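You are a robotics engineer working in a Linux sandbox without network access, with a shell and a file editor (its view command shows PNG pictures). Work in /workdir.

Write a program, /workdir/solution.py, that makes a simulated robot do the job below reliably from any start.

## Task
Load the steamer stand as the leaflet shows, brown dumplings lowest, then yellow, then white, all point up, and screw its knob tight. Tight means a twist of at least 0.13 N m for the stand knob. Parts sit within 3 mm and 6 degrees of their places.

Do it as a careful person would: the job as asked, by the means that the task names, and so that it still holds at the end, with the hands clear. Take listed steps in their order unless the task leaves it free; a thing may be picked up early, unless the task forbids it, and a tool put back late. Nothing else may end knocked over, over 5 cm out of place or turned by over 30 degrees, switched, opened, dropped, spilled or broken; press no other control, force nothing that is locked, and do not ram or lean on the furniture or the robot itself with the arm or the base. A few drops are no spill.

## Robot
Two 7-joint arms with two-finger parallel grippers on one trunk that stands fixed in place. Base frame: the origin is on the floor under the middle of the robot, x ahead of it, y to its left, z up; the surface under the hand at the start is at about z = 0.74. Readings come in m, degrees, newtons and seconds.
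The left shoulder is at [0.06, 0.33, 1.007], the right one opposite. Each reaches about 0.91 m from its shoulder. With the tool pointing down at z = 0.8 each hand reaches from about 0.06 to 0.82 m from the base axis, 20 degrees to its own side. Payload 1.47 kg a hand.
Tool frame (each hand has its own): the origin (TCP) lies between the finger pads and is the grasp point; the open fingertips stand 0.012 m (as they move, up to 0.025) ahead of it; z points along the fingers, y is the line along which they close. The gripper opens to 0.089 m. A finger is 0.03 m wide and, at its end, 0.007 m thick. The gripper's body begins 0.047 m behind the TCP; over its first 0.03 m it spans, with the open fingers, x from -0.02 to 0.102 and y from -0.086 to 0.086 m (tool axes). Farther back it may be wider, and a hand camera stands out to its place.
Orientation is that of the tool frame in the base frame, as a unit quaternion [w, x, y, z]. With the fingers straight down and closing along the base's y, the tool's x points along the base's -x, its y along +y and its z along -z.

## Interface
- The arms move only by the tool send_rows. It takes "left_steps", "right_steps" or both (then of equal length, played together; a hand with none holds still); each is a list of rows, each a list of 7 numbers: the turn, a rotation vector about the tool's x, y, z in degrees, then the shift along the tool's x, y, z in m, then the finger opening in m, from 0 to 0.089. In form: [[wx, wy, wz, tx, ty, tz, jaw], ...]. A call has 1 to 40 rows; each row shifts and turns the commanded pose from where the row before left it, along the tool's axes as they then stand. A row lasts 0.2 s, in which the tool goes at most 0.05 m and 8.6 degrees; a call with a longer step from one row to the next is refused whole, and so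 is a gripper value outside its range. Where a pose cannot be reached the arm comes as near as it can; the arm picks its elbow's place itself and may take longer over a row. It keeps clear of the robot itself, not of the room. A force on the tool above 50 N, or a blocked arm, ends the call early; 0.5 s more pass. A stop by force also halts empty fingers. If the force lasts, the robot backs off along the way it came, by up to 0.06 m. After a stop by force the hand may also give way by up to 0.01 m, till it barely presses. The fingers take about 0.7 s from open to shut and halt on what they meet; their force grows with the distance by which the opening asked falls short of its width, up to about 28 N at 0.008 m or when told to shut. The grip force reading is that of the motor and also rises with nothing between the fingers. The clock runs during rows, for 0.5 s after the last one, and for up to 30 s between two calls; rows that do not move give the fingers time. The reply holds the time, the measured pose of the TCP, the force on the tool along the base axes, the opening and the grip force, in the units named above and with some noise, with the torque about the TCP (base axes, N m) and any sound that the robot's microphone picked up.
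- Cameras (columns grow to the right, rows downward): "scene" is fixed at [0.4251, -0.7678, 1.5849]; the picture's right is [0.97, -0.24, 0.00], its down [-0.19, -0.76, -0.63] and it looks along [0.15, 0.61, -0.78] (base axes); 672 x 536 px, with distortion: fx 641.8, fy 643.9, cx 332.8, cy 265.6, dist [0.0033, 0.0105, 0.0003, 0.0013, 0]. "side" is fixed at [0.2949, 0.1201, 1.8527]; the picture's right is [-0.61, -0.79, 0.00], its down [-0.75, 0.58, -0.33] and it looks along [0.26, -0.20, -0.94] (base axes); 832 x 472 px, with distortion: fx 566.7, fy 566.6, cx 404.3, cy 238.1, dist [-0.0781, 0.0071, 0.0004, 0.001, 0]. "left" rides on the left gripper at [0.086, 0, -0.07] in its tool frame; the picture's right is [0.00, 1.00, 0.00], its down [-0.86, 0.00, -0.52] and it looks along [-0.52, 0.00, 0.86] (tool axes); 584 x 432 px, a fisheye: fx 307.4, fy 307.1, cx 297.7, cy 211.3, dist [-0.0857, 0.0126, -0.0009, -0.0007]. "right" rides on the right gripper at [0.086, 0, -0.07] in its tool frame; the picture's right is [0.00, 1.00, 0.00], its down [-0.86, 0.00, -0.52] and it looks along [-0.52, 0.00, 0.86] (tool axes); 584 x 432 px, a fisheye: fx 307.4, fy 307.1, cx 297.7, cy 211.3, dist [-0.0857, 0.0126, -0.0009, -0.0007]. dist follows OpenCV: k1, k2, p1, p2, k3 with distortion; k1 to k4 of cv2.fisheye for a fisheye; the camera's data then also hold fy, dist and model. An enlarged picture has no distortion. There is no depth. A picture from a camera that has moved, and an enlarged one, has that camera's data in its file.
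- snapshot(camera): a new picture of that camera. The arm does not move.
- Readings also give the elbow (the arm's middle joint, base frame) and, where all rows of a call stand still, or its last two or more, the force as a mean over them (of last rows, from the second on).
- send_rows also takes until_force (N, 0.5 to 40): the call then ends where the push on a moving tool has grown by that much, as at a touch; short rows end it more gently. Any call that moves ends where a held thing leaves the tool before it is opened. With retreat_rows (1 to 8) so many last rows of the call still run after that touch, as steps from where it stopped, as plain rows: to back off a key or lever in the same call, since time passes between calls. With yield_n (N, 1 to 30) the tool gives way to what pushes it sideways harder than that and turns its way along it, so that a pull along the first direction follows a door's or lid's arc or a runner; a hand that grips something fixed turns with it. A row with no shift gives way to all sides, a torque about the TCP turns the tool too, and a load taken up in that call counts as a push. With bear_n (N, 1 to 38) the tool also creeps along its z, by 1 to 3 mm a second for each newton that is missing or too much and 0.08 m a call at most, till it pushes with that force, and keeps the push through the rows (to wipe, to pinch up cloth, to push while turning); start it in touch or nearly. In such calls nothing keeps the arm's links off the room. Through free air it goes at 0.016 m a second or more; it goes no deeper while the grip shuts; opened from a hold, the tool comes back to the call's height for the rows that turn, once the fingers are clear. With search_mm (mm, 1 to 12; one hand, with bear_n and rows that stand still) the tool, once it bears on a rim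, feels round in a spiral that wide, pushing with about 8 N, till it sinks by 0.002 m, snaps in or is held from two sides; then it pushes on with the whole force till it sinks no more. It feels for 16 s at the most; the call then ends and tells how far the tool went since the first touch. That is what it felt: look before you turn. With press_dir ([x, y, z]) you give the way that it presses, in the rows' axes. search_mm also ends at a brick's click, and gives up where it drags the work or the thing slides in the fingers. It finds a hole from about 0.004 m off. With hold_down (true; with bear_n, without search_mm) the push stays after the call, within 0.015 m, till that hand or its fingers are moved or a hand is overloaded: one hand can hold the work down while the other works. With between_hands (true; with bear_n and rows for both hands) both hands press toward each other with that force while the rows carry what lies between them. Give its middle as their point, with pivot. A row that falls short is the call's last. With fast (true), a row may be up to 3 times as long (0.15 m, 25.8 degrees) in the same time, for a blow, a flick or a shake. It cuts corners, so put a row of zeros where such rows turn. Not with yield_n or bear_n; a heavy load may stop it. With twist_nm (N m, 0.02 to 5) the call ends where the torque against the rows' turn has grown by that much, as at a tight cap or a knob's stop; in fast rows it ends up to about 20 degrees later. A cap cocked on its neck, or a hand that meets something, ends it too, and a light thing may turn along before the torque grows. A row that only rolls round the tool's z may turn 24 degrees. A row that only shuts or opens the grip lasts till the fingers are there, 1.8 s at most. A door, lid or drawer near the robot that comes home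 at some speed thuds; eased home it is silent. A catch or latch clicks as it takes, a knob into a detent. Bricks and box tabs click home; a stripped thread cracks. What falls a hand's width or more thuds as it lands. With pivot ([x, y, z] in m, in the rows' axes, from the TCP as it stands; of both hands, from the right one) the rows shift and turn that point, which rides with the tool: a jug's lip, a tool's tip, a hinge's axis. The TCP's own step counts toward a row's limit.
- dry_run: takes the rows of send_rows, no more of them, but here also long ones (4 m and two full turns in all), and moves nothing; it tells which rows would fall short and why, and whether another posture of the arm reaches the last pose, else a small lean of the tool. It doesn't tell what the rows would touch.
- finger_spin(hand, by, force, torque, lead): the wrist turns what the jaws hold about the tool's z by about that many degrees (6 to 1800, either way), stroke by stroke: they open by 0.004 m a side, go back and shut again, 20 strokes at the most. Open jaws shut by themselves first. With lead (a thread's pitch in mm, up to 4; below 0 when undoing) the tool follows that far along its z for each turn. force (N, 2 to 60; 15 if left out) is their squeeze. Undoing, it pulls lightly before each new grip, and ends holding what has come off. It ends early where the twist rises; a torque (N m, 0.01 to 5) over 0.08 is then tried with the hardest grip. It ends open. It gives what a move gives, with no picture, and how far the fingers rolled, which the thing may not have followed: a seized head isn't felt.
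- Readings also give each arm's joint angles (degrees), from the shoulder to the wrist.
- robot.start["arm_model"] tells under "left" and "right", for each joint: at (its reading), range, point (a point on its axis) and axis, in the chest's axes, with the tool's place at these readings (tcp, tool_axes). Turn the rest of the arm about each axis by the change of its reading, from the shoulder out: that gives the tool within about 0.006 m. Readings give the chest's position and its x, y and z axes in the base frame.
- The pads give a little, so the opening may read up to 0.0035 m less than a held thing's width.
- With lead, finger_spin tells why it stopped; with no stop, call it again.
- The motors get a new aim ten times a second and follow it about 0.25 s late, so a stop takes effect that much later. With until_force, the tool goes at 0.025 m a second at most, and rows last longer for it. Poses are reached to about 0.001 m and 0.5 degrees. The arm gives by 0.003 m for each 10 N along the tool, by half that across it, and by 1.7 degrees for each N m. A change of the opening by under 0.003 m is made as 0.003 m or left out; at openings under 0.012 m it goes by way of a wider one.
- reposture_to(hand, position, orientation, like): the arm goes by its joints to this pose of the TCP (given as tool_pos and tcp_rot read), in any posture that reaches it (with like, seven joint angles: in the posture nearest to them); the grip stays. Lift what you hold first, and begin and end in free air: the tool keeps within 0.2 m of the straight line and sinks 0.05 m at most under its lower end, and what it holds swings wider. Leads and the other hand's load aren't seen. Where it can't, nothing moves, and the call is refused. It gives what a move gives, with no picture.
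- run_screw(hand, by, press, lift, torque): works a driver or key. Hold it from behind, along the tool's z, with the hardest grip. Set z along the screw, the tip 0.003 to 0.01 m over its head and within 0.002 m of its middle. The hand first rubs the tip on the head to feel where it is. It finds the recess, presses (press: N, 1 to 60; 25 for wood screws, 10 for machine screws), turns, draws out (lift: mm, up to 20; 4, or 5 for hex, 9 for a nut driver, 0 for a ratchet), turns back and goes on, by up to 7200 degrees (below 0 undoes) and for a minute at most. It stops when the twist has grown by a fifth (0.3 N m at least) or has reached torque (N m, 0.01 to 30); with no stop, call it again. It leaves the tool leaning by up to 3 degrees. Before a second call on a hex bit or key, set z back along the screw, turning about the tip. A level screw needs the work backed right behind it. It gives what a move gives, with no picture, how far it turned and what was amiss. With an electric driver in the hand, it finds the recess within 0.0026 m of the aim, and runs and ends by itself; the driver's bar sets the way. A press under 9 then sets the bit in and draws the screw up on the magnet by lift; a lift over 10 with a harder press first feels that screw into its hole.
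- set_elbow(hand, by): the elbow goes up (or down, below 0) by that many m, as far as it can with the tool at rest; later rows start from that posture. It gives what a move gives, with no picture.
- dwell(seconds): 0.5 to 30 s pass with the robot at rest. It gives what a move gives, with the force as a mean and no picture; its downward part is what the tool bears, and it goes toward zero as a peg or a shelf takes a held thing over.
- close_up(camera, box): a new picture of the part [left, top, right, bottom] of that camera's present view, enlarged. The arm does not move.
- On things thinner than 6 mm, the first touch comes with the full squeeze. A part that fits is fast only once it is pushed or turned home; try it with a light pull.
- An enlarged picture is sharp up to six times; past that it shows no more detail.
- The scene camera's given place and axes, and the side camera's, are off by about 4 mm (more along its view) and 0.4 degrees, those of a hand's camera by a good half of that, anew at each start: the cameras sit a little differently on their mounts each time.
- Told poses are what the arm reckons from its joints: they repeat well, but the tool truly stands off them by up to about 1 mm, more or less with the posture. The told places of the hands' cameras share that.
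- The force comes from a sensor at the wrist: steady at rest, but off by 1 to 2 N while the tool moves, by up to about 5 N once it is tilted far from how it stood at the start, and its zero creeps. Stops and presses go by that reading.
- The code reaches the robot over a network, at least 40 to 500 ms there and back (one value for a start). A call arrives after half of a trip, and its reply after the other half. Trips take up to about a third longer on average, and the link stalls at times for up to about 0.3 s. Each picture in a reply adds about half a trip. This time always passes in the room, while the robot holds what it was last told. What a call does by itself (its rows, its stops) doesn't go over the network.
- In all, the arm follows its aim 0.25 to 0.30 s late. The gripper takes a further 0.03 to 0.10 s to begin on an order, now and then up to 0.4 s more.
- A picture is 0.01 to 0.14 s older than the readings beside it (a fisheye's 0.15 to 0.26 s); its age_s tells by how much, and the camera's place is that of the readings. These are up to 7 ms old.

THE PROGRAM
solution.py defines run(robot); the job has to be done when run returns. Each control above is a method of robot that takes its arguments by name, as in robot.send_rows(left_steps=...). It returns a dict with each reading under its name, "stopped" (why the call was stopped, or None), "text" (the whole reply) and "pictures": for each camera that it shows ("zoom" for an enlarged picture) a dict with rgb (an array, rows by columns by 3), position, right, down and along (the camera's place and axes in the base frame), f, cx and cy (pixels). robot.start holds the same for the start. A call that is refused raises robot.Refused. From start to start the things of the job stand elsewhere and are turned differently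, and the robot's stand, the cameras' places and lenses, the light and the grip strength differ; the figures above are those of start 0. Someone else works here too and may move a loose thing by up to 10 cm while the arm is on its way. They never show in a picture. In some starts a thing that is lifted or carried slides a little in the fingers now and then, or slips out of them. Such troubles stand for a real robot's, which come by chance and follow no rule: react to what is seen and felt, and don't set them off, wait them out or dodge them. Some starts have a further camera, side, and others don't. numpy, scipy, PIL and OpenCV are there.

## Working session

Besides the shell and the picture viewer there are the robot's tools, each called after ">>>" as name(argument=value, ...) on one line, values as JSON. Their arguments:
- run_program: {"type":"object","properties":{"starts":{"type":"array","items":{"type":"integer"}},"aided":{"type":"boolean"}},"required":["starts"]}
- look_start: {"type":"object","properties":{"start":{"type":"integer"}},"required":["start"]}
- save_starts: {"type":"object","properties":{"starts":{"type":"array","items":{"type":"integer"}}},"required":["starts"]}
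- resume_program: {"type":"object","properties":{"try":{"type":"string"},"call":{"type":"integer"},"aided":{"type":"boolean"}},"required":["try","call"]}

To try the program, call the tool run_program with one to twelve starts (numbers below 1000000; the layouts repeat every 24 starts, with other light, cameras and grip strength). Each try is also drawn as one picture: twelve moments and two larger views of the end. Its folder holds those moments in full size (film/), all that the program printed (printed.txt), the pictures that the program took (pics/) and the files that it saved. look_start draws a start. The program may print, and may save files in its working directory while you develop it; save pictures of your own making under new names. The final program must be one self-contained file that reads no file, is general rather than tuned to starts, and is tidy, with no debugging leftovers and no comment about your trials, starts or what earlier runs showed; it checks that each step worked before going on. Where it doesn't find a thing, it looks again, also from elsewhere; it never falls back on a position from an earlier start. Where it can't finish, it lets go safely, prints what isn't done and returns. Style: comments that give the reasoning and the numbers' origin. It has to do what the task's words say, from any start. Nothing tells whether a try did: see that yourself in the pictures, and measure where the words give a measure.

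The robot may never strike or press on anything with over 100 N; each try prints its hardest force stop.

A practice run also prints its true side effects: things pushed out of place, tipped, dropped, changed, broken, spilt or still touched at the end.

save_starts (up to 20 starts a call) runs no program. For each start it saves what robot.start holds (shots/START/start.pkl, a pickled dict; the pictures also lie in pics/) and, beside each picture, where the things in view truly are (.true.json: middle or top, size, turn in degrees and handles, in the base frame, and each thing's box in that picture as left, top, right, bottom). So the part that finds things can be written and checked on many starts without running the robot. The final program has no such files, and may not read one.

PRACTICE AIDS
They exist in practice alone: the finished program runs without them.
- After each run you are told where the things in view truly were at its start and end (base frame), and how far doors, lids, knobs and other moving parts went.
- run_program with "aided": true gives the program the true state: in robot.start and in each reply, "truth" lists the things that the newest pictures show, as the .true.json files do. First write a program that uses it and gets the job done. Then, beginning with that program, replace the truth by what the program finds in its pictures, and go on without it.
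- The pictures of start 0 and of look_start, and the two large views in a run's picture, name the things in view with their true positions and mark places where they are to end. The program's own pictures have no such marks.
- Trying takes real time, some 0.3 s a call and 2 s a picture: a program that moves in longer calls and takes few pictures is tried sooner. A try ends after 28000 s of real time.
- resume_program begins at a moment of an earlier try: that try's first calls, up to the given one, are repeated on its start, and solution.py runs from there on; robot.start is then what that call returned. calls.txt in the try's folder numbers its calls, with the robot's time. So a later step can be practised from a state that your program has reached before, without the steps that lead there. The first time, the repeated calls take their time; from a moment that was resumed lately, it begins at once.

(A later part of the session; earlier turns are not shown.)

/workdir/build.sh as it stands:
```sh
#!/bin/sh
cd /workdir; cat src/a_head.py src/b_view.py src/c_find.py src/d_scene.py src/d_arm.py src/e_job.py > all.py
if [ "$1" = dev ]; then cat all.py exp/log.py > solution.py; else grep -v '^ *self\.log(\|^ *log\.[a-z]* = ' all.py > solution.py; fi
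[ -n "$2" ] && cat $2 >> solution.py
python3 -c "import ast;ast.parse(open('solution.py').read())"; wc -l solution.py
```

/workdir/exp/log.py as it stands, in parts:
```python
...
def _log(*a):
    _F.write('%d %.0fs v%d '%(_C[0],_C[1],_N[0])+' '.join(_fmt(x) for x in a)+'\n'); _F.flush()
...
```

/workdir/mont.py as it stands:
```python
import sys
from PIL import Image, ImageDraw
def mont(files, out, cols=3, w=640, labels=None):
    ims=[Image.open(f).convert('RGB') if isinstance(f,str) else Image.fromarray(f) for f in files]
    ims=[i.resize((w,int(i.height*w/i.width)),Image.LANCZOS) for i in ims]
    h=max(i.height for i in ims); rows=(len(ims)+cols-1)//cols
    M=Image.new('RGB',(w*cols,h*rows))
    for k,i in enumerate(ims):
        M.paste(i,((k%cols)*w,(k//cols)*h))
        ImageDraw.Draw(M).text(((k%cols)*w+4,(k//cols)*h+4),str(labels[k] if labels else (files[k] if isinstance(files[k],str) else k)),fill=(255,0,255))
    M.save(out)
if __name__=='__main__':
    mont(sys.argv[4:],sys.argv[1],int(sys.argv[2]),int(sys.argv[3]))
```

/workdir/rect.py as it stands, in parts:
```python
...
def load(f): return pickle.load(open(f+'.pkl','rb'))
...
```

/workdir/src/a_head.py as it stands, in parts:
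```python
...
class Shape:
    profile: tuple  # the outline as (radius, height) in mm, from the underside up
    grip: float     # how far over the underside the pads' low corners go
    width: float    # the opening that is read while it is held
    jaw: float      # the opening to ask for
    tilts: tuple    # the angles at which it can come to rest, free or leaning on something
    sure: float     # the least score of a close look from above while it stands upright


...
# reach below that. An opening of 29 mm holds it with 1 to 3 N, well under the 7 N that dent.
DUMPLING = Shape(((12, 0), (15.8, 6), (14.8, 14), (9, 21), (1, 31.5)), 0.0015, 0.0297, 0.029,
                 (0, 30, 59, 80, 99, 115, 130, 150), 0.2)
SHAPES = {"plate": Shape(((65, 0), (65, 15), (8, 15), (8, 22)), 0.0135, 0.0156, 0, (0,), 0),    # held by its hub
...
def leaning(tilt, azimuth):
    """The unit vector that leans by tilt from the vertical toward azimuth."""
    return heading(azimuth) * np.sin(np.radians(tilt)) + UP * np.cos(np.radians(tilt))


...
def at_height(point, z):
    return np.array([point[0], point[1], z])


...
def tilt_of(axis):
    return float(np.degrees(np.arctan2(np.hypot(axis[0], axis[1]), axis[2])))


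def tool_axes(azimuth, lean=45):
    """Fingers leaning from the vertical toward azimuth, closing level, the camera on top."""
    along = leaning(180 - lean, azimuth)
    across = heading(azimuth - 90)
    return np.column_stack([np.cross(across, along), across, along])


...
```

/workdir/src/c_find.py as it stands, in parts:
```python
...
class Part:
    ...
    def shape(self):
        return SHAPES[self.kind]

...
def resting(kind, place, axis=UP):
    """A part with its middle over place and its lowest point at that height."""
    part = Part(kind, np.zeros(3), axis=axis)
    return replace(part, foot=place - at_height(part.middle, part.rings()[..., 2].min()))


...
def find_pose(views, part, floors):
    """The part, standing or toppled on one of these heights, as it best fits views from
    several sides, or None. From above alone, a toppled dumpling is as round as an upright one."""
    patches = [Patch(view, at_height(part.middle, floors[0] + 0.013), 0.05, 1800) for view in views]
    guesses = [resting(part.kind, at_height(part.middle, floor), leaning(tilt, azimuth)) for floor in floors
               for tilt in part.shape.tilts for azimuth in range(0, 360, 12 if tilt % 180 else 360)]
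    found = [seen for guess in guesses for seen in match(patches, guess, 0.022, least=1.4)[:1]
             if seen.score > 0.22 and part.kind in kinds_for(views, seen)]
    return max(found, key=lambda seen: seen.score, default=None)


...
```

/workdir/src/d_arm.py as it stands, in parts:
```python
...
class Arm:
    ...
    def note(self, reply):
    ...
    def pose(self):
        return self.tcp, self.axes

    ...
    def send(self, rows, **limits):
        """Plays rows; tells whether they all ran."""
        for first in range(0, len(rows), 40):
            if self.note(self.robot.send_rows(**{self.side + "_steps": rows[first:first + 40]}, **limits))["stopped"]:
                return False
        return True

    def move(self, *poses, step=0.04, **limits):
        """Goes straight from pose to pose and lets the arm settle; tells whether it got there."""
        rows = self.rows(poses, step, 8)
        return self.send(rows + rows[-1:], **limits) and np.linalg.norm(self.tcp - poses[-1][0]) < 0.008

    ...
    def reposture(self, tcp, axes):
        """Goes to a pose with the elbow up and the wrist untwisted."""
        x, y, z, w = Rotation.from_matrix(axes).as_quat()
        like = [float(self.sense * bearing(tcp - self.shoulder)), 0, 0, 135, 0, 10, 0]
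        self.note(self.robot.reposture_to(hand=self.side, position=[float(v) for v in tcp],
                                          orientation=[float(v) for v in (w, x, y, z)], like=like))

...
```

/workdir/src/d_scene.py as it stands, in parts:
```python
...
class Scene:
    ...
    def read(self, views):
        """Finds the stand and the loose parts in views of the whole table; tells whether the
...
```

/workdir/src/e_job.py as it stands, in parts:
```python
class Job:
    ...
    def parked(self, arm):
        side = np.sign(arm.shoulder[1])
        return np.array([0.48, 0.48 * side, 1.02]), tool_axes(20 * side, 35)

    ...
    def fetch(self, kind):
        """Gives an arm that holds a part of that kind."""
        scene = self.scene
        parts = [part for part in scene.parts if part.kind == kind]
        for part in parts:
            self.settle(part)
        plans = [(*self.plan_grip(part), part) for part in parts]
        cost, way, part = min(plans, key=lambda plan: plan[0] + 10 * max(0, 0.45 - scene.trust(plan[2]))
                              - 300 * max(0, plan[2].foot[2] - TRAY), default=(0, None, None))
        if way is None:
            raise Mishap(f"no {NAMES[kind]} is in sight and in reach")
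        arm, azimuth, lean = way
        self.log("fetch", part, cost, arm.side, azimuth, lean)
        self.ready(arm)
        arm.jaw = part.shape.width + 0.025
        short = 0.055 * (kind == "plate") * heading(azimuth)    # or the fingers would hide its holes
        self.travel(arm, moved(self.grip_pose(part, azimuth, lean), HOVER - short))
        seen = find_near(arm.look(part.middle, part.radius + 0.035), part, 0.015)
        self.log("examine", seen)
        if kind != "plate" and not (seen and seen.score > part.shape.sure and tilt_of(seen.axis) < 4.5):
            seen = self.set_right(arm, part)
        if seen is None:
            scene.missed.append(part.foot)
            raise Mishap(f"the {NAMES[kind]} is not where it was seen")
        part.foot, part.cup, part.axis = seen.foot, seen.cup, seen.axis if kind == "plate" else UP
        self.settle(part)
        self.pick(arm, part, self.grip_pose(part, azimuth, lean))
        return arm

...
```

```bash
cd /workdir && cat t23.py; cat exp/m1.py; ls runs/031_start24 | head -50; ls runs
```

```text
from dev import *
exec(open('src/d_arm.py').read())
st=pickle.load(open('shots/0/start.pkl','rb'))
class R: start=st
arm=Arm(R,'right')
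for lean in (30,40,45,50,55,60,65,70):
    print(lean,[round(float(np.linalg.norm(arm.wrist(corner_pose(np.array([.06+r,-.33,.742]),0,.03,lean))-arm.shoulder)),3) for r in (.8,.84,.88,.92)])
import json
rows=[]
for s in range(16):
    T={}
    for f in glob.glob(f'shots/{s}/**/*.true.json',recursive=True):
        J=json.load(open(f)); J=J if isinstance(J,list) else J.get('things',J)
        for t in J:
            c=t.get('centre') or t.get('middle'); T[t['name'],tuple(np.round(c,2))]=c
    d=sorted([(round(float(min(apart(c,(.06,-.33)),apart(c,(.06,.33)))),2),n[0][:6]) for n,c in T.items() if 'leaf' not in n[0]],reverse=True)[:2]
    print(s,d)
# close views
for f in G('027_start*/v*see_load')[:40]:
    v=new(f); L=v.d['load']
    if L['kind']=='plate': continue
    held=Part(L['kind'],v.d['tcp']+v.d['R']@L['foot'],axis=v.d['R']@L['axis'])
    T=[t for t in v.d['truth'] if apart(t['centre'],held.middle)<.02 and 'sleeve' in t['name']]
    out=[]
    for dz in (-6,-3,0,3):
        g=replace(held,foot=held.foot+dz*MM*UP); m=match([Patch(v,g.middle,.035,4000)],g,.01,.5)[0]; out.append('%.2f'%m.score)
        if dz==0: m0=m
    old=find_ring(v,held.foot+held.shape.profile[-1][1]*MM*UP,.008,*((8*MM,3.5*MM,4.5*MM) if L['kind']=='sleeve' else (12*MM,14.5*MM)))
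    print(v.name,L['kind'],out,np.round((m0.foot-held.foot)[:2]*1e3,1),np.round((old[0]-held.foot)[:2]*1e3,1),round(old[1],2),[np.round((t['centre']-held.middle)*1e3,1) for t in T])

def run(robot):
    try: run2(robot)
    except Mishap as e: print(e)
def run2(robot):
    r=_Spy(robot); job=Job(r); arm=job.right
    for a in job.arms: a.calibrate(robot.start["pictures"][a.side])
    for a in job.arms: a.move((at_height(a.tcp,1.1),a.axes)); a.reposture(*job.parked(a))
    job.survey(); S=job.scene
    def T(): return arm.reply.get('truth') or robot.start['truth']
    L=job.left; job.use(L)
    for n in range(8):
        t=[t for t in (L.reply.get('truth') or robot.start['truth']) if 'plate' in t['name']]; t=t[n%len(t)]
        if t['tilt']>3: continue
        c=np.array(t['centre']); az=bearing(c-L.shoulder); L.jaw=.03
        pose=corner_pose(c+.0025*UP,az,.0156); L.move((at_height(L.tcp,.86),L.axes),moved(pose,.05*UP))
        if not L.move(pose,step=.01,until_force=4): L.move(moved(pose,.05*UP)); continue
        L.grip(0); off=c-L.tcp; t0=L.reply['time_s']; tl=0
        for k,d in enumerate([(0,0,.04),(0,-.05,.04),(0,-.05,.15),(0,0,.04)]*3):
            ok=L.move(moved(pose,np.array(d)),step=.015)
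            u=min([u for u in L.reply['truth'] if 'plate' in u['name']],key=lambda u:np.linalg.norm(u['centre']-L.tcp-off)); e=(u['centre']-L.tcp-off)*1e3
            if not ok or np.linalg.norm(e)>1.8 or abs(u['tilt']-tl)>1: _log('PLATE',n,k,L.reply['time_s']-t0,str(np.round(e)),u['tilt'],L.gap); off=u['centre']-L.tcp; tl=u['tilt']
            if L.gap<.01: break
        else: L.move((at_height(pose[0],c[2]-off[2]+.001),pose[1]),step=.015)
        L.grip(.03); L.move((at_height(L.tcp,.86),L.axes))
    T0=robot.start['truth']; rng=np.random.default_rng(int(T0[0]['centre'][0]*1000))
    K={645:(.648,-.454),551:(.7405,-.4128)}.get(int(round(T0[0]['centre'][0]*1000)))
    kn=[p for p in S.parts if p.kind=='knob']
    K=K or (kn[0].foot[:2] if kn else None)
    todo=[('knob',np.array([*K,0]))] if K is not None else []
    for name,c in (('sleeve',2),('brown',3),('white',2),('yellow',1)):
        todo+=[(name,np.array(t['centre'])) for t in T0 if name in t['name']][:c]
    spots=[]
    for kind,c in todo:
        foot=at_height(c,S.floor(c)); sh=SHAPES[kind]; az=bearing(foot-arm.shoulder)
        job.use(arm); arm.jaw=sh.width+.015
        pose=corner_pose(foot+.003*UP-.004*heading(az),az,sh.width,55)
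        job.travel(arm,moved(pose,.06*UP))
        if kind!='knob' and min(apart(t['centre'],c) for t in T())>.004: continue
        if not arm.move(pose,step=.01,until_force=4): arm.move(moved(pose,.05*UP)); continue
        arm.grip(sh.jaw); arm.send([[0,0,0,0,0,0,sh.jaw]]*2); mid=arm.axes.T@(foot+.013*UP-arm.tcp)
        for _ in range(3000):
            P=np.array([rng.uniform(.48,.72),rng.uniform(-.54,.05),.775]); R=tool_axes(bearing(P-arm.shoulder)+rng.uniform(-70,70),-25)
            if arm.strain((P+.09*UP,R))>.7: continue
            if all(apart(P,t['centre'])>(.14 if 'stand' in t['name'] or 'plate' in t['name'] else .065) for t in T()) and all(apart(P,s)>.08 for s in spots) and clearance(np.array([[*P,0.05]]),S.leaflet)>.04: break
        spots.append(P)
        arm.move(moved(pose,.08*UP),(P-R@mid+.07*UP,R),(P-R@mid,R))
        arm.grip(sh.width+.02); arm.move(moved(arm.pose,.06*UP)); _log('mess',kind,P)
    job.park(arm); _TAG[0]='mess'; job.survey()
    todo=[np.array(t['centre']) for t in T() if t['tilt']>30 and t['centre'][2]>.74]+([spots[0]] if K is not None else [])
    for k,c in enumerate(todo):
        c=at_height(c,.755); az=bearing(c-arm.shoulder); job.use(arm); arm.jaw=.07
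        _TAG[0]='high'; job.travel(arm,(at_height(c-.04*heading(az),.95),tool_axes(az,35))); arm.look(c,.1)
        _TAG[0]='hover'; arm.move(corner_pose(c+.05*UP,az,.03)); arm.look(c,.06)
    job.park(arm)
calls.txt
film
film.png
log.txt
pics
printed.txt
solution.py
v001_survey.pkl
v002_survey.pkl
v003_survey.pkl
v004_survey.pkl
v005_survey.pkl
v006_survey.pkl
v007_survey.pkl
v008_survey.pkl
v009_survey.pkl
v010_survey.pkl
v011_mess.pkl
v012_mess.pkl
v013_mess.pkl
v014_mess.pkl
v015_mess.pkl
v016_mess.pkl
v017_mess.pkl
v018_mess.pkl
v019_mess.pkl
v020_mess.pkl
v021_high.pkl
v022_hover.pkl
v023_high.pkl
v024_hover.pkl
v025_high.pkl
v026_hover.pkl
v027_high.pkl
v028_hover.pkl
v029_high.pkl
v030_hover.pkl
v031_high.pkl
v032_hover.pkl
v033_high.pkl
v034_hover.pkl
v035_high.pkl
v036_hover.pkl
v037_high.pkl
v038_hover.pkl
001_start0
004_start0
005_start0
006_start0
007_start0
008_start0
009_start0
010_start0
011_start0
012_start0
013_start0
014_start1
014_start4
015_start4
016_start0
016_start26
016_start3
016_start32
016_start33
016_start35
016_start37
016_start38
016_start5
016_start6
017_start35
018_start24
018_start26
019_start24
019_start26
019_start27
019_start33
020_start33
021_start33
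022_start26
022_start27
022_start33
023_start26
023_start33
024_start26
024_start27
024_start33
025_start26
025_start29
025_start33
026_start26
026_start28
026_start29
026_start30
026_start31
026_start33
027_start24
027_start25
027_start26
027_start27
027_start28
027_start29
028_start24
028_start27
028_start29
029_start24
029_start25
029_start28
029_start29
030_start24
030_start27
030_start30
030_start31
031_start24
031_start27
031_start28
031_start29
032_start24
032_start29
033_start24
033_start25
033_start27
033_start28
```

```bash
cd /workdir && cp -r src old/src3 && python3 - <<'E'
import re
def sub(f,a,b):
    s=open(f).read(); assert s.count(a)==1,(f,a,s.count(a)); open(f,'w').write(s.replace(a,b))
sub('src/a_head.py','''    tilts: tuple    # the angles at which it can come to rest, free or leaning on something''','''    tilts: tuple    # the angles at which it can come to rest on a level surface''')
sub('src/a_head.py','''0.0015, 0.0297, 0.029,
                 (0, 30, 59, 80, 99, 115, 130, 150), 0.2)''','''0.0015, 0.0297, 0.029, (0, 59, 99, 130), 0.2)''')
sub('src/c_find.py','''    guesses = [resting(part.kind, at_height(part.middle, floor), leaning(tilt, azimuth)) for floor in floors
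               for tilt in part.shape.tilts for azimuth in range(0, 360, 12 if tilt % 180 else 360)]
''','''    tilts = part.shape.tilts if len(floors) == 1 else range(0, 151, 18)    # in a cup it may lie anyhow
    guesses = [resting(part.kind, at_height(part.middle, floor), leaning(tilt, azimuth)) for floor in floors
               for tilt in tilts for azimuth in range(0, 360, 12 if tilt % 180 else 360)]
''')
sub('src/e_job.py','tilt_of(seen.axis) < 4.5)','tilt_of(seen.axis) < 3)')
E
./build.sh dev
```

```text
1485 solution.py
```

>>> run_program(starts=[25,28,29,30], aided=true)

```text
start 25: the program ran to its end; ended at 1048 s after 636 calls; force stops 0; side effects: none; picture: runs/034_start25/film.png
truly, at the start (base frame, m): steamer stand middle [0.628, 0.048, 0.819], turned -89.0 degrees; steamer plate middle [0.536, 0.312, 0.755], turned -85.0 degrees; brown dumpling middle [0.493, -0.084, 0.759], turned 90.0 degrees; brown dumpling middle [0.579, -0.153, 0.759], turned 130.0 degrees; brown dumpling middle [0.65, -0.127, 0.759], turned 98.0 degrees; spacer sleeve middle [0.474, -0.307, 0.755], turned 90.0 degrees; steamer plate middle [0.665, 0.405, 0.755], turned -85.0 degrees; yellow dumpling middle [0.578, -0.083, 0.759], turned 99.0 degrees; yellow dumpling middle [0.65, -0.281, 0.759], turned 96.0 degrees; yellow dumpling middle [0.494, -0.224, 0.759], turned 179.0 degrees; spacer sleeve middle [0.54, -0.307, 0.755], turned 90.0 degrees; steamer plate middle [0.681, 0.246, 0.755], turned -85.0 degrees; white dumpling middle [0.647, -0.062, 0.759], turned -148.0 degrees; white dumpling middle [0.494, -0.154, 0.759], turned 148.0 degrees; white dumpling middle [0.579, -0.223, 0.759], turned -172.0 degrees; spacer sleeve middle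 [0.606, -0.306, 0.755], turned 90.0 degrees
truly, at the end (base frame, m): steamer stand middle [0.629, 0.051, 0.819], turned -91.0 degrees; steamer plate middle [0.629, 0.051, 0.809], turned -119.0 degrees; brown dumpling middle [0.595, 0.033, 0.772], turned 112.0 degrees; brown dumpling middle [0.662, 0.032, 0.772], turned -133.0 degrees; brown dumpling middle [0.627, 0.087, 0.772], turned 30.0 degrees; spacer sleeve middle [0.629, 0.051, 0.875], turned 158.0 degrees; steamer plate middle [0.629, 0.051, 0.765], turned -119.0 degrees; yellow dumpling middle [0.627, 0.087, 0.816], turned 26.0 degrees; yellow dumpling middle [0.66, 0.033, 0.816], turned -179.0 degrees; yellow dumpling middle [0.596, 0.033, 0.816], turned -154.0 degrees; spacer sleeve middle [0.629, 0.051, 0.787], turned 119.0 degrees; steamer plate middle [0.629, 0.051, 0.853], turned -119.0 degrees; white dumpling middle [0.597, 0.032, 0.86], turned 177.0 degrees; white dumpling middle [0.66, 0.033, 0.86], turned -131.0 degrees; white dumpling middle [0.629, 0.088, 0.86], turned 133.0 degrees; spacer sleeve middle [0.629, 0.052, 0.831], turned 119.0 degrees
Looking again: a brown dumpling has been disturbed.
Looking again: the right hand did not get through (stopped in row 3 (right hand): the held thing left the tool; the commanded pose is now the measured one).
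The stand is loaded and its knob is tight.

start 28: the program ran to its end; ended at 1289 s after 808 calls; force stops 2, the hardest at 74 N; side effects: st yellow0 on the floor; picture: runs/034_start28/film.png
truly, at the start (base frame, m): steamer stand middle [0.61, 0.127, 0.819], turned -74.0 degrees; steamer plate middle [0.536, 0.417, 0.755], turned -91.0 degrees; brown dumpling middle [0.488, -0.031, 0.759], turned 89.0 degrees; brown dumpling middle [0.571, -0.103, 0.759], turned 129.0 degrees; brown dumpling middle [0.687, -0.225, 0.759], turned 109.0 degrees; spacer sleeve middle [0.462, -0.253, 0.755], turned 89.0 degrees; steamer plate middle [0.675, 0.494, 0.755], turned -91.0 degrees; yellow dumpling middle [0.573, -0.033, 0.759], turned 98.0 degrees; yellow dumpling middle [0.756, -0.054, 0.755], turned -80.0 degrees; yellow dumpling middle [0.484, -0.171, 0.759], turned 178.0 degrees; spacer sleeve middle [0.528, -0.255, 0.755], turned 89.0 degrees; steamer plate middle [0.673, 0.334, 0.755], turned -91.0 degrees; white dumpling middle [0.695, -0.084, 0.759], turned 164.0 degrees; white dumpling middle [0.486, -0.101, 0.759], turned 147.0 degrees; white dumpling middle [0.569, -0.173, 0.759], turned -173.0 degrees; spacer sleeve middle [0.594, -0.257, 0.755], turned 89.0 degrees
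truly, at the end (base frame, m): steamer stand middle [0.613, 0.126, 0.819], turned -75.0 degrees; steamer plate middle [0.536, 0.418, 0.755], turned -91.0 degrees; brown dumpling middle [0.583, 0.102, 0.772], turned 84.0 degrees; brown dumpling middle [0.605, 0.165, 0.772], turned 100.0 degrees; brown dumpling middle [0.648, 0.114, 0.772], turned -158.0 degrees; spacer sleeve middle [0.462, -0.253, 0.755], turned 89.0 degrees; steamer plate middle [0.613, 0.127, 0.809], turned -110.0 degrees; yellow dumpling middle [0.275, -0.233, 0.011], turned 78.0 degrees; yellow dumpling middle [0.647, 0.112, 0.816], turned 12.0 degrees; yellow dumpling middle [0.607, 0.164, 0.816], turned 114.0 degrees; spacer sleeve middle [0.528, -0.255, 0.755], turned 89.0 degrees; steamer plate middle [0.612, 0.126, 0.765], turned -110.0 degrees; white dumpling middle [0.695, -0.084, 0.759], turned 164.0 degrees; white dumpling middle [0.486, -0.101, 0.759], turned 147.0 degrees; white dumpling middle [0.569, -0.173, 0.759], turned -173.0 degrees; spacer sleeve middle [0.613, 0.126, 0.787], turned 120.0 degrees
Looking again: a brown dumpling has been disturbed.
Looking again: the left hand did not get through (stopped in row 11 (left hand): the force on the tool passed its limit at 74 N (the readings are from after the stop); the commanded pose is now the measured one).
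Looking again: the left hand did not get through (stopped in row 1 (left hand): the force on the tool passed its limit at 62 N (the readings are from after the stop); the commanded pose is now the measured one).
Looking again: the right hand did not get through (out of reach).
Looking again: the right hand did not get through (stopped in row 2 (right hand): the held thing left the tool; the commanded pose is now the measured one).
Looking again: the yellow dumpling is not where it was seen.
Looking again: the yellow dumpling is not where it was seen.
Looking again: no yellow dumpling is in sight and in reach.
Looking again: the yellow dumpling is not where it was seen.
Looking again: the yellow dumpling is not where it was seen.
Looking again: the yellow dumpling is not where it was seen.
Looking again: the yellow dumpling is not where it was seen.
Looking again: the yellow dumpling is not where it was seen.
Not done: the yellow dumplings, the sleeve over the yellow dumplings, the plate for the white dumplings, the white dumplings, the sleeve over the white dumplings, the knob.

start 29: the program ran to its end; ended at 1089 s after 704 calls; force stops 5, the hardest at 85 N; side effects: none; picture: runs/034_start29/film.png
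truly, at the start (base frame, m): steamer stand middle [0.594, 0.107, 0.819], turned -7.0 degrees; steamer plate middle [0.536, 0.366, 0.755], turned -94.0 degrees; brown dumpling middle [0.488, -0.049, 0.759], turned 92.0 degrees; brown dumpling middle [0.576, -0.116, 0.759], turned 132.0 degrees; brown dumpling middle [0.708, -0.224, 0.759], turned 129.0 degrees; spacer sleeve middle [0.477, -0.273, 0.755], turned 92.0 degrees; steamer plate middle [0.679, 0.436, 0.755], turned -94.0 degrees; yellow dumpling middle [0.573, -0.046, 0.759], turned 101.0 degrees; yellow dumpling middle [0.824, -0.184, 0.755], turned 61.0 degrees; yellow dumpling middle [0.494, -0.189, 0.759], turned -179.0 degrees; spacer sleeve middle [0.543, -0.27, 0.755], turned 92.0 degrees; steamer plate middle [0.668, 0.276, 0.755], turned -94.0 degrees; white dumpling middle [0.759, -0.063, 0.755], turned -147.0 degrees; white dumpling middle [0.491, -0.119, 0.759], turned 150.0 degrees; white dumpling middle [0.579, -0.186, 0.759], turned -170.0 degrees; spacer sleeve middle [0.609, -0.268, 0.755], turned 92.0 degrees
truly, at the end (base frame, m): steamer stand middle [0.593, 0.109, 0.819], turned -12.0 degrees; steamer plate middle [0.593, 0.109, 0.809], turned -116.0 degrees; brown dumpling middle [0.561, 0.089, 0.772], turned 115.0 degrees; brown dumpling middle [0.589, 0.147, 0.772], turned 78.0 degrees; brown dumpling middle [0.628, 0.093, 0.772], turned -132.0 degrees; spacer sleeve middle [0.593, 0.109, 0.875], turned 159.0 degrees; steamer plate middle [0.593, 0.109, 0.853], turned -116.0 degrees; yellow dumpling middle [0.626, 0.094, 0.816], turned 174.0 degrees; yellow dumpling middle [0.589, 0.147, 0.816], turned 5.0 degrees; yellow dumpling middle [0.562, 0.089, 0.816], turned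 -172.0 degrees; spacer sleeve middle [0.594, 0.109, 0.787], turned 116.0 degrees; steamer plate middle [0.593, 0.109, 0.765], turned -115.0 degrees; white dumpling middle [0.563, 0.089, 0.86], turned -135.0 degrees; white dumpling middle [0.592, 0.149, 0.86], turned 77.0 degrees; white dumpling middle [0.627, 0.092, 0.86], turned -89.0 degrees; spacer sleeve middle [0.594, 0.109, 0.831], turned 119.0 degrees
Looking again: the right hand did not get through (stopped in row 2 (right hand): the held thing left the tool; the commanded pose is now the measured one).
Looking again: the right hand did not get through (stopped in row 2 (right hand): the held thing left the tool; the commanded pose is now the measured one).
Looking again: the left hand did not get through (stopped in row 12 (left hand): the force on the tool passed its limit at 79 N (the readings are from after the stop); the commanded pose is now the measured one).
Looking again: the left hand did not get through (stopped in row 1 (left hand): the force on the tool passed its limit at 80 N (the readings are from after the stop); the commanded pose is now the measured one).
Looking again: the left hand did not get through (stopped in row 1 (left hand): the force on the tool passed its limit at 85 N (the readings are from after the stop); the commanded pose is now the measured one).
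Looking again: the left hand did not get through (stopped in row 3 (left hand): the force on the tool passed its limit at 74 N (the readings are from after the stop); the commanded pose is now the measured one).
Looking again: the left hand did not get through (stopped in row 1 (left hand): the force on the tool passed its limit at 66 N (the readings are from after the stop); the commanded pose is now the measured one).
Looking again: the left hand did not get through (out of reach).
Looking again: the right hand did not get through (out of reach).
The stand is loaded and its knob is tight.

start 30: the program ran to its end; ended at 1339 s after 825 calls; force stops 2, the hardest at 86 N; side effects: none; picture: runs/034_start30/film.png
truly, at the start (base frame, m): steamer stand middle [0.608, 0.077, 0.819], turned -173.0 degrees; steamer plate middle [0.556, 0.341, 0.755], turned -91.0 degrees; brown dumpling middle [0.55, -0.08, 0.759], turned 90.0 degrees; brown dumpling middle [0.635, -0.15, 0.759], turned 130.0 degrees; brown dumpling middle [0.724, -0.103, 0.759], turned -126.0 degrees; spacer sleeve middle [0.53, -0.303, 0.755], turned 90.0 degrees; steamer plate middle [0.696, 0.417, 0.755], turned -91.0 degrees; yellow dumpling middle [0.635, -0.08, 0.759], turned 99.0 degrees; yellow dumpling middle [0.874, -0.179, 0.755], turned -111.0 degrees; yellow dumpling middle [0.55, -0.22, 0.759], turned 179.0 degrees; spacer sleeve middle [0.596, -0.303, 0.755], turned 90.0 degrees; steamer plate middle [0.692, 0.257, 0.755], turned -91.0 degrees; white dumpling middle [0.818, -0.085, 0.755], turned -8.0 degrees; white dumpling middle [0.55, -0.15, 0.759], turned 148.0 degrees; white dumpling middle [0.635, -0.22, 0.759], turned -172.0 degrees; spacer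 sleeve middle [0.662, -0.303, 0.755], turned 90.0 degrees
truly, at the end (base frame, m): steamer stand middle [0.615, 0.075, 0.819], turned -174.0 degrees; steamer plate middle [0.615, 0.074, 0.765], turned -115.0 degrees; brown dumpling middle [0.585, 0.051, 0.772], turned 118.0 degrees; brown dumpling middle [0.611, 0.112, 0.772], turned 78.0 degrees; brown dumpling middle [0.648, 0.058, 0.772], turned -13.0 degrees; spacer sleeve middle [0.615, 0.075, 0.875], turned 121.0 degrees; steamer plate middle [0.615, 0.075, 0.853], turned -115.0 degrees; yellow dumpling middle [0.612, 0.112, 0.816], turned 52.0 degrees; yellow dumpling middle [0.583, 0.052, 0.816], turned -86.0 degrees; yellow dumpling middle [0.65, 0.06, 0.816], turned -92.0 degrees; spacer sleeve middle [0.616, 0.075, 0.831], turned 122.0 degrees; steamer plate middle [0.615, 0.075, 0.809], turned -115.0 degrees; white dumpling middle [0.582, 0.051, 0.86], turned 8.0 degrees; white dumpling middle [0.65, 0.059, 0.86], turned -113.0 degrees; white dumpling middle [0.611, 0.11, 0.86], turned 138.0 degrees; spacer sleeve middle [0.616, 0.075, 0.787], turned 122.0 degrees
Looking again: the left hand did not get through (stopped in row 13 (left hand): the force on the tool passed its limit at 70 N (the readings are from after the stop); the commanded pose is now the measured one).
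Looking again: the left hand did not get through (stopped in row 1 (left hand): the force on the tool passed its limit at 86 N (the readings are from after the stop); the commanded pose is now the measured one).
Looking again: the left hand did not get through (out of reach).
Looking again: the right hand did not get through (out of reach).
Looking again: the plate did not go down the rod.
Looking again: the plate did not go down the rod.
Looking again: the plate did not go down the rod.
The stand is loaded and its knob is tight.
```

```bash
cd /workdir && for s in 30 29; do echo == $s; grep -n -B6 -A3 'passed its limit' runs/034_start$s/log.txt | cut -c1-260 | head -40; done
```

```text
== 30
130-272 448s v56 over [0.0000 0.0003 -0.0083] [-0.2950 -0.4327 0.0178]
131-273 453s v56 seat -0.0007 [1.2000 -1.1000 -0.2000] 0.0161
132-275 456s v56 fetch <plate [0.6979 0.4167 0.7440] s1.00 tilt0.0 cup118.9> 0.0284 left -2.3 45
133-284 470s v57 examine <plate [0.6983 0.4170 0.7445] s1.00 tilt0.3 cup-1.3> | truth steamer plate [2.4, 0.0, 0.5] tilt 0
134-287 477s v57 lowered [0.0005 -0.0009 -0.0002] [0.4000 -0.3000 -0.8000]
135-288 478s v57 gripped [-0.0005 -0.0018 -0.0002] 0.0161 27.9
136:293 487s v57 STOPPED stopped in row 13 (left hand): the force on the tool passed its limit at 70 N (the reading s are from after the stop); the commanded pose is now the measured one
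137-293 487s v57 SLID plate [-6.0, -3.0, 1.0] tilt 5 at [0.4945 0.0826 0.9111] 0.0161 27.9
138-293 487s v57 MISHAP the left hand did not get through (stopped in row 13 (left hand): the force on the tool pa
139:295 489s v57 STOPPED stopped in row 1 (left hand): the force on the tool passed its limit at 86 N (the readings  are from after the stop); the commanded pose is now the measured one
140-295 489s v57 MISHAP the left hand did not get through (stopped in row 1 (left hand): the force on the tool pas
141-297 493s v57 SLID plate [-3.0, -1.0, 1.0] tilt 3 at [0.6833 0.3925 0.8082] 0.0161 28.2
142-297 493s v57 MISHAP the left hand did not get through (out of reach)
== 29
148-375 587s v78 over [-0.0004 -0.0004 -0.0071] [0.1178 -0.2399 0.1962]
149-376 591s v78 seat -0.0003 [-0.1000 -0.8000 -0.1000] 0.0160
150-378 594s v78 fetch <plate [0.6792 0.4365 0.7440] s1.00 tilt0.0 cup116.2> 0.0387 left -0.2296 45
151-387 609s v79 examine <plate [0.6789 0.4361 0.7434] s1.00 tilt0.3 cup-3.9> | truth steamer plate [-0.1, 0.0, -0.6] tilt 0
152-390 615s v79 lowered [0.0001 0.0005 0.0001] [-0.3000 0.0000 -0.2000]
153-391 616s v79 gripped [0.0002 0.0005 0.0002] 0.0160 28.2
154:396 623s v79 STOPPED stopped in row 12 (left hand): the force on the tool passed its limit at 79 N (the reading s are from after the stop); the commanded pose is now the measured one
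155-396 623s v79 SLID plate [2.0, 4.0, 1.0] tilt 4 at [0.5022 0.1647 0.9268] 0.0151 27.8
156-396 623s v79 MISHAP the left hand did not get through (stopped in row 12 (left hand): the force on the tool pa
157:398 624s v79 STOPPED stopped in row 1 (left hand): the force on the tool passed its limit at 80 N (the readings  are from after the stop); the commanded pose is now the measured one
158-398 624s v79 SLID plate [-1.0, -1.0, -1.0] tilt 8 at [0.5033 0.1929 0.8907] 0.0157 28.2
159-398 624s v79 MISHAP the left hand did not get through (stopped in row 1 (left hand): the force on the tool pas
160:400 626s v79 STOPPED stopped in row 1 (left hand): the force on the tool passed its limit at 85 N (the readings  are from after the stop); the commanded pose is now the measured one
161-400 626s v79 MISHAP the left hand did not get through (stopped in row 1 (left hand): the force on the tool pas
162:402 628s v79 STOPPED stopped in row 3 (left hand): the force on the tool passed its limit at 74 N (the readings  are from after the stop); the commanded pose is now the measured one
163-402 628s v79 SLID plate [3.0, 2.0, 4.0] tilt 14 at [0.4647 0.2869 0.8391] 0.0157 27.6
164-402 628s v79 MISHAP the left hand did not get through (stopped in row 3 (left hand): the force on the tool pas
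165:404 628s v79 STOPPED stopped in row 1 (left hand): the force on the tool passed its limit at 66 N (the readings  are from after the stop); the commanded pose is now the measured one
166-404 628s v79 SLID plate [-1.0, -2.0, -3.0] tilt 16 at [0.4563 0.2657 0.8283] 0.0157 27.2
167-404 628s v79 MISHAP the left hand did not get through (stopped in row 1 (left hand): the force on the tool pas
168-406 631s v79 SLID plate [1.0, 0.0, 0.0] tilt 10 at [0.6618 0.4230 0.8050] 0.0157 27.7
```

View /workdir/runs/034_start30/film.png

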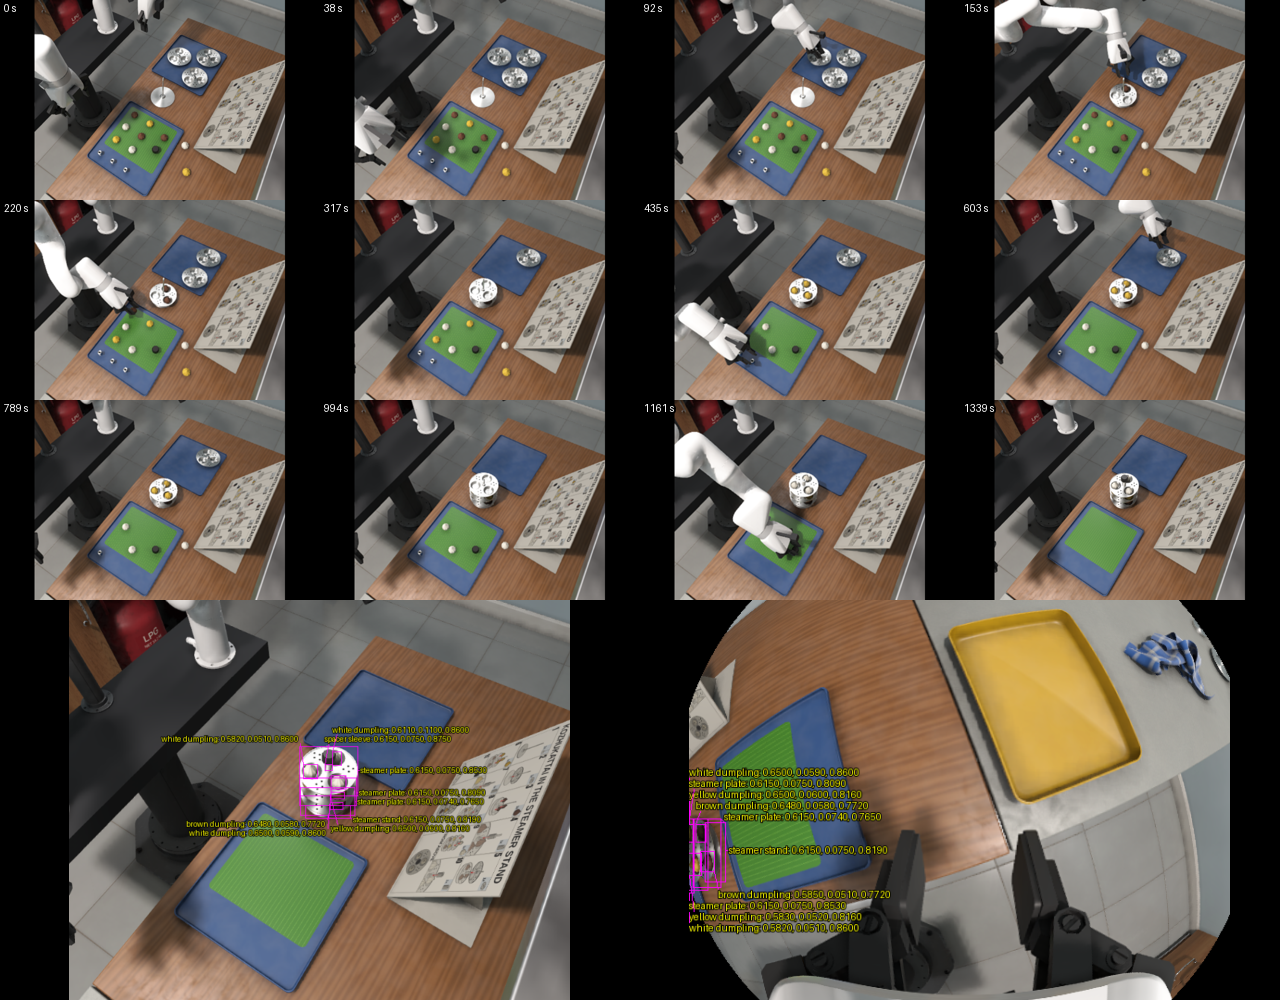

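```bash
cd /workdir && sed -n 286,300p runs/034_start30/calls.txt | cut -c1-330; ls runs/034_start30/pics | sed -n '1,3p'; ls runs/034_start30/pics | wc -l; grep KEY runs/034_start30/log.txt | cut -c1-260 | head; python3 - <<'E'
import pickle,glob,numpy as np
for s,vs in ((30,(55,56,57,58)),(29,(78,79,80)),):
  for v in vs:
    f=glob.glob(f'/workdir/runs/034_start{s}/v{v:03d}*.pkl')[0]; d=pickle.load(open(f,'rb')); r=d['read']
    print(f[-22:],d['side'],r[d['side']+'_tool_pos'],r[d['side']+'_joint angles'],r[d['side']+'_elbow'])
E
```

```text
286 473.1 s send_rows
287 476.8 s send_rows
288 478.1 s send_rows
289 480.0 s send_rows
290 480.1 s dry_run
291 482.4 s send_rows
292 482.6 s dry_run
293 486.6 s send_rows
294 487.7 s dry_run
295 489.1 s send_rows
296 489.3 s dry_run
297 492.6 s send_rows
298 492.8 s dry_run
299 494.4 s send_rows
300 497.5 s send_rows
000_left.json
000_left.png
000_right.json
306
rt30/v055_see_load.pkl right [0.584, 0.0541, 0.9492] [35.5, 16.7, 0.8, 121.4, 0.7, -3.3, -1.2] [0.1689, -0.2511, 1.2729]
tart30/v056_thread.pkl right [0.584, 0.0541, 0.9492] [35.5, 16.7, 0.8, 121.4, 0.7, -3.3, -1.2] [0.1689, -0.2511, 1.2729]
start30/v057_fetch.pkl left [0.636, 0.4193, 0.8316] [-42.2, 28.7, 31.6, 136.0, -1.7, -24.2, -20.3] [0.2119, 0.4299, 1.2429]
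tart30/v058_survey.pkl left [0.4488, 0.3602, 1.0105] [-4.5, -38.1, -0.9, 154.4, 4.0, 34.1, -8.1] [-0.0791, 0.3199, 1.27]
tart29/v078_thread.pkl right [0.5657, 0.0855, 0.9494] [64.7, 20.0, -20.8, 115.3, 53.4, 1.5, -44.8] [0.1389, -0.2061, 1.2659]
start29/v079_fetch.pkl left [0.6165, 0.4373, 0.8305] [-47.2, 27.3, 34.2, 139.2, -1.1, -25.1, -21.0] [0.1989, 0.4371, 1.2471]
tart29/v080_survey.pkl left [0.4495, 0.3594, 1.0104] [-5.0, -38.0, -0.3, 154.5, 4.6, 33.7, -8.3] [-0.079, 0.3178, 1.2699]
```

```bash
cd /workdir && cat > solution.py <<'E'
def run(robot):
    s=robot.start
    for k in s:
        if k.startswith('left') or k.startswith('right') or k in('stopped',): print(k,s[k])
    robot.snapshot(camera='scene'); robot.snapshot(camera='left')
E
```

```text
(no output)
```

>>> resume_program(try="034_start30", call=293, aided=true)

```text
start 30: the program ran to its end; ended at 489 s after 2 calls; force stops 1, the hardest at 70 N; side effects: st plate1 is still touched; picture: runs/035_start30/film.png
truly, at the start (base frame, m): steamer stand middle [0.608, 0.077, 0.819], turned -173.0 degrees; steamer plate middle [0.556, 0.341, 0.755], turned -91.0 degrees; brown dumpling middle [0.55, -0.08, 0.759], turned 90.0 degrees; brown dumpling middle [0.635, -0.15, 0.759], turned 130.0 degrees; brown dumpling middle [0.724, -0.103, 0.759], turned -126.0 degrees; spacer sleeve middle [0.53, -0.303, 0.755], turned 90.0 degrees; steamer plate middle [0.696, 0.417, 0.755], turned -91.0 degrees; yellow dumpling middle [0.635, -0.08, 0.759], turned 99.0 degrees; yellow dumpling middle [0.874, -0.179, 0.755], turned -111.0 degrees; yellow dumpling middle [0.55, -0.22, 0.759], turned 179.0 degrees; spacer sleeve middle [0.596, -0.303, 0.755], turned 90.0 degrees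; steamer plate middle [0.692, 0.257, 0.755], turned -91.0 degrees; white dumpling middle [0.818, -0.085, 0.755], turned -8.0 degrees; white dumpling middle [0.55, -0.15, 0.759], turned 148.0 degrees; white dumpling middle [0.635, -0.22, 0.759], turned -172.0 degrees; spacer sleeve middle [0.662, -0.303, 0.755], turned 90.0 degrees
truly, at the end (base frame, m): steamer stand middle [0.611, 0.076, 0.819], turned -173.0 degrees; steamer plate middle [0.611, 0.075, 0.765], turned -114.0 degrees; brown dumpling middle [0.581, 0.051, 0.772], turned 119.0 degrees; brown dumpling middle [0.606, 0.113, 0.772], turned 79.0 degrees; brown dumpling middle [0.644, 0.059, 0.772], turned -12.0 degrees; spacer sleeve middle [0.53, -0.303, 0.755], turned 90.0 degrees; steamer plate middle [0.485, 0.083, 0.904], turned -121.0 degrees; yellow dumpling middle [0.607, 0.113, 0.816], turned 53.0 degrees; yellow dumpling middle [0.579, 0.052, 0.816], turned -85.0 degrees; yellow dumpling middle [0.646, 0.061, 0.816], turned -91.0 degrees; spacer sleeve middle [0.611, 0.076, 0.831], turned 124.0 degrees; steamer plate middle [0.611, 0.076, 0.809], turned -113.0 degrees; white dumpling middle [0.818, -0.085, 0.755], turned -8.0 degrees; white dumpling middle [0.55, -0.15, 0.759], turned 148.0 degrees; white dumpling middle [0.635, -0.22, 0.759], turned -172.0 degrees; spacer sleeve middle [0.611, 0.076, 0.787], turned 123.0 degrees
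stopped stopped in row 13 (left hand): the force on the tool passed its limit at 70 N (the readings are from after the stop); the commanded pose is now the measured one
left_tool_pos [0.4943, 0.0824, 0.9113]
left_tcp_rot [0.092, 0.908, -0.237, 0.332]
left_wrist_force [-20.9, -34.1, -23.3]
left_mean force [-0.95, -2.57, -2.99]
left_wrist_torque [1.62, -2.42, 2.1]
left_finger_gap 0.0161
left_finger_force 27.5
left_joint angles [-148.6, 3.4, 173.8, 151.5, -19.4, -9.0, 16.0]
left_elbow [0.0931, 0.3169, 1.3029]
right_tool_pos [0.4856, -0.4774, 1.0223]
right_tcp_rot [0.053, 0.939, -0.161, 0.298]
right_wrist_force [2.0, 0.6, -0.5]
right_mean force [-0.24, 0.57, -0.87]
right_wrist_torque [-0.12, 0.06, -0.06]
right_finger_gap 0.0259
right_finger_force 0.2
right_joint angles [-19.3, -28.1, 0.4, 148.9, -1.2, 23.7, 1.5]
right_elbow [-0.0261, -0.2989, 1.29]
left joints allow a turn about the tool's z of [240.0, -190.0]
```

```bash
cd /workdir && ls runs/035_start30/pics && python3 mont.py o3.png 2 640 runs/035_start30/pics/*scene.png runs/035_start30/pics/*left.png; python3 - <<'E'
import pickle
st=pickle.load(open('/workdir/shots/0/start.pkl','rb'))
for s in('left','right'):
    m=st['arm_model'][s]
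    for k in m: print(s,k,m[k])
E
```

```text
335_scene.json
335_scene.png
336_left.json
336_left.png
left at [34.01, -5.58, 8.11, 103.04, 0.79, 82.49, -138.0]
left range [[-175.0, 175.0], [-116.0, 118.0], [-175.0, 175.0], [-3.0, 181.0], [-175.0, 175.0], [-95.0, 178.0], [-175.0, 175.0]]
left point [[0.06, 0.33, 0.0], [0.06, 0.33, 0.0], [0.0364, 0.3459, 0.2916], [0.0751, 0.3109, 0.2967], [0.3344, 0.0762, 0.3287], [0.3344, 0.0762, 0.3287], [0.3909, 0.0254, 0.2317]]
left axis [[0.0, 0.0, -1.0], [0.5593, 0.829, 0.0], [0.0806, -0.0544, -0.9953], [0.6701, 0.7422, 0.0137], [-0.7371, 0.663, 0.1309], [0.6688, 0.7435, 0.0], [0.0002, -0.0001, 1.0]]
left slides [False, False, False, False, False, False, False]
left tcp [0.3909, 0.0254, 0.0819]
left tool_axes [[-1.0, -0.0006, 0.0002], [-0.0006, 1.0, 0.0001], [-0.0002, 0.0001, -1.0]]
right at [-73.14, -34.98, 56.5, 116.77, 28.62, 85.0, 155.15]
right range [[-175.0, 175.0], [-116.0, 118.0], [-175.0, 175.0], [-3.0, 181.0], [-175.0, 175.0], [-95.0, 178.0], [-175.0, 175.0]]
right point [[0.06, -0.33, 0.0], [0.06, -0.33, 0.0], [0.0113, -0.1692, 0.2401], [0.0601, -0.1793, 0.2567], [0.3908, -0.291, 0.2948], [0.3908, -0.291, 0.2948], [0.4598, -0.3229, 0.1978]]
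right axis [[0.0, 0.0, 1.0], [0.957, 0.29, 0.0], [-0.1663, 0.5487, 0.8193], [0.3301, 0.8139, -0.4781], [0.9045, -0.4176, -0.0865], [0.4191, 0.9079, -0.001], [0.0001, -0.0011, -1.0]]
right slides [False, False, False, False, False, False, False]
right tcp [0.4598, -0.3231, 0.048]
right tool_axes [[-1.0, -0.0013, -0.0001], [-0.0013, 1.0, -0.0011], [0.0001, -0.0011, -1.0]]
```

```bash
cd /workdir && ls -la o3.png
```

```text
-rw-r--r-- 1 agent agent 861472 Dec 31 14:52 o3.png
```

View /workdir/o3.png

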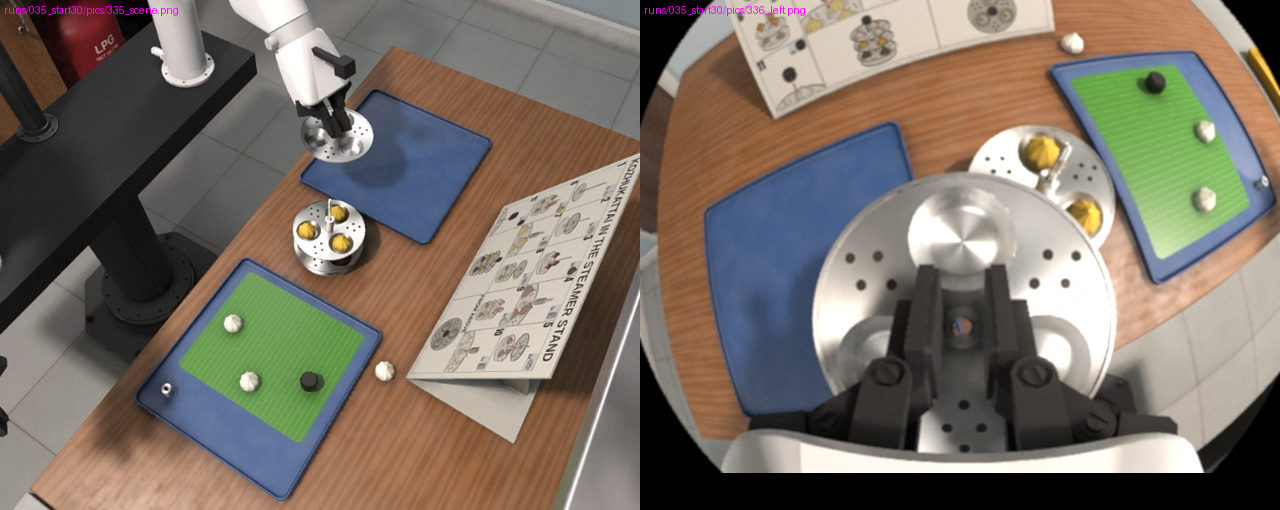

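```bash
cd /workdir && cat > exp/k1.py <<'E'

def run(robot):
    job=Job(robot); rec=[]
    for a in job.arms: a.move((at_height(a.tcp,1.1),a.axes)); a.reposture(*job.parked(a))
    def rep(a,pose,like):
        x,y,z,w=Rotation.from_matrix(pose[1]).as_quat()
        try: a.note(robot.reposture_to(hand=a.side,position=[float(v) for v in pose[0]],orientation=[float(v) for v in (w,x,y,z)],like=like))
        except robot.Refused as e: _log('refused',e)
    def walk(a,tag,goal,n=1):
        rows=a.rows([goal],.04,8)
        for k in range(0,len(rows),n):
            q0,t0=a.joints,a.reply['time_s']; ok=a.send(rows[k:k+n]); rec.append((a.side,tag,q0,a.joints,a.reply[a.side+'_elbow'],a.reply['time_s']-t0,a.tcp))
            if not ok or abs(a.joints[2])>160: _log('abort',tag,a.reply['stopped']); return False
        _log(tag,a.joints,a.reply[a.side+'_elbow']); return True
    a=job.left
    A=(np.array([.66,.42,.99]),tool_axes(-2)); B=(np.array([.50,.08,.99]),tool_axes(-30)); C=(np.array([.45,.3,.99]),tool_axes(30)); D=(np.array([.68,.1,.99]),tool_axes(-60))
    for tag,like in (('up',[-8,15,0,125,0,0,0]),('out',[-70,40,60,125,60,30,-60]),('out2',[-70,40,60,125,-90,-30,90]),('in',[50,40,-60,125,-60,30,60]),('outneg',[110,-40,-120,125,60,30,-60])):
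        rep(a,A,like); _log(tag,'start',a.joints,a.reply['left_elbow'])
        for k in range(3): a.send([[0,0,0,0,0,0,a.jaw]]*5)
        _log(tag,'still',a.joints)
        for name,goal in zip('BACADA',(B,A,C,A,D,A)):
            if not walk(a,tag+name,goal): break
    rep(a,A,[-8,15,0,125,0,0,0])
    for by in (-.03,-.05,.2):
        r=a.note(robot.set_elbow(hand='left',by=by)); _log('set_elbow',by,a.joints,r['left_elbow'])
    r=robot.dry_run(left_steps=a.rows([B],.2,45)); print({k:v for k,v in r.items() if k not in('truth','pictures')})
    _pk.dump(rec,open('rec.pk','wb'))
E
./build.sh dev exp/k1.py
```

```text
1512 solution.py
```

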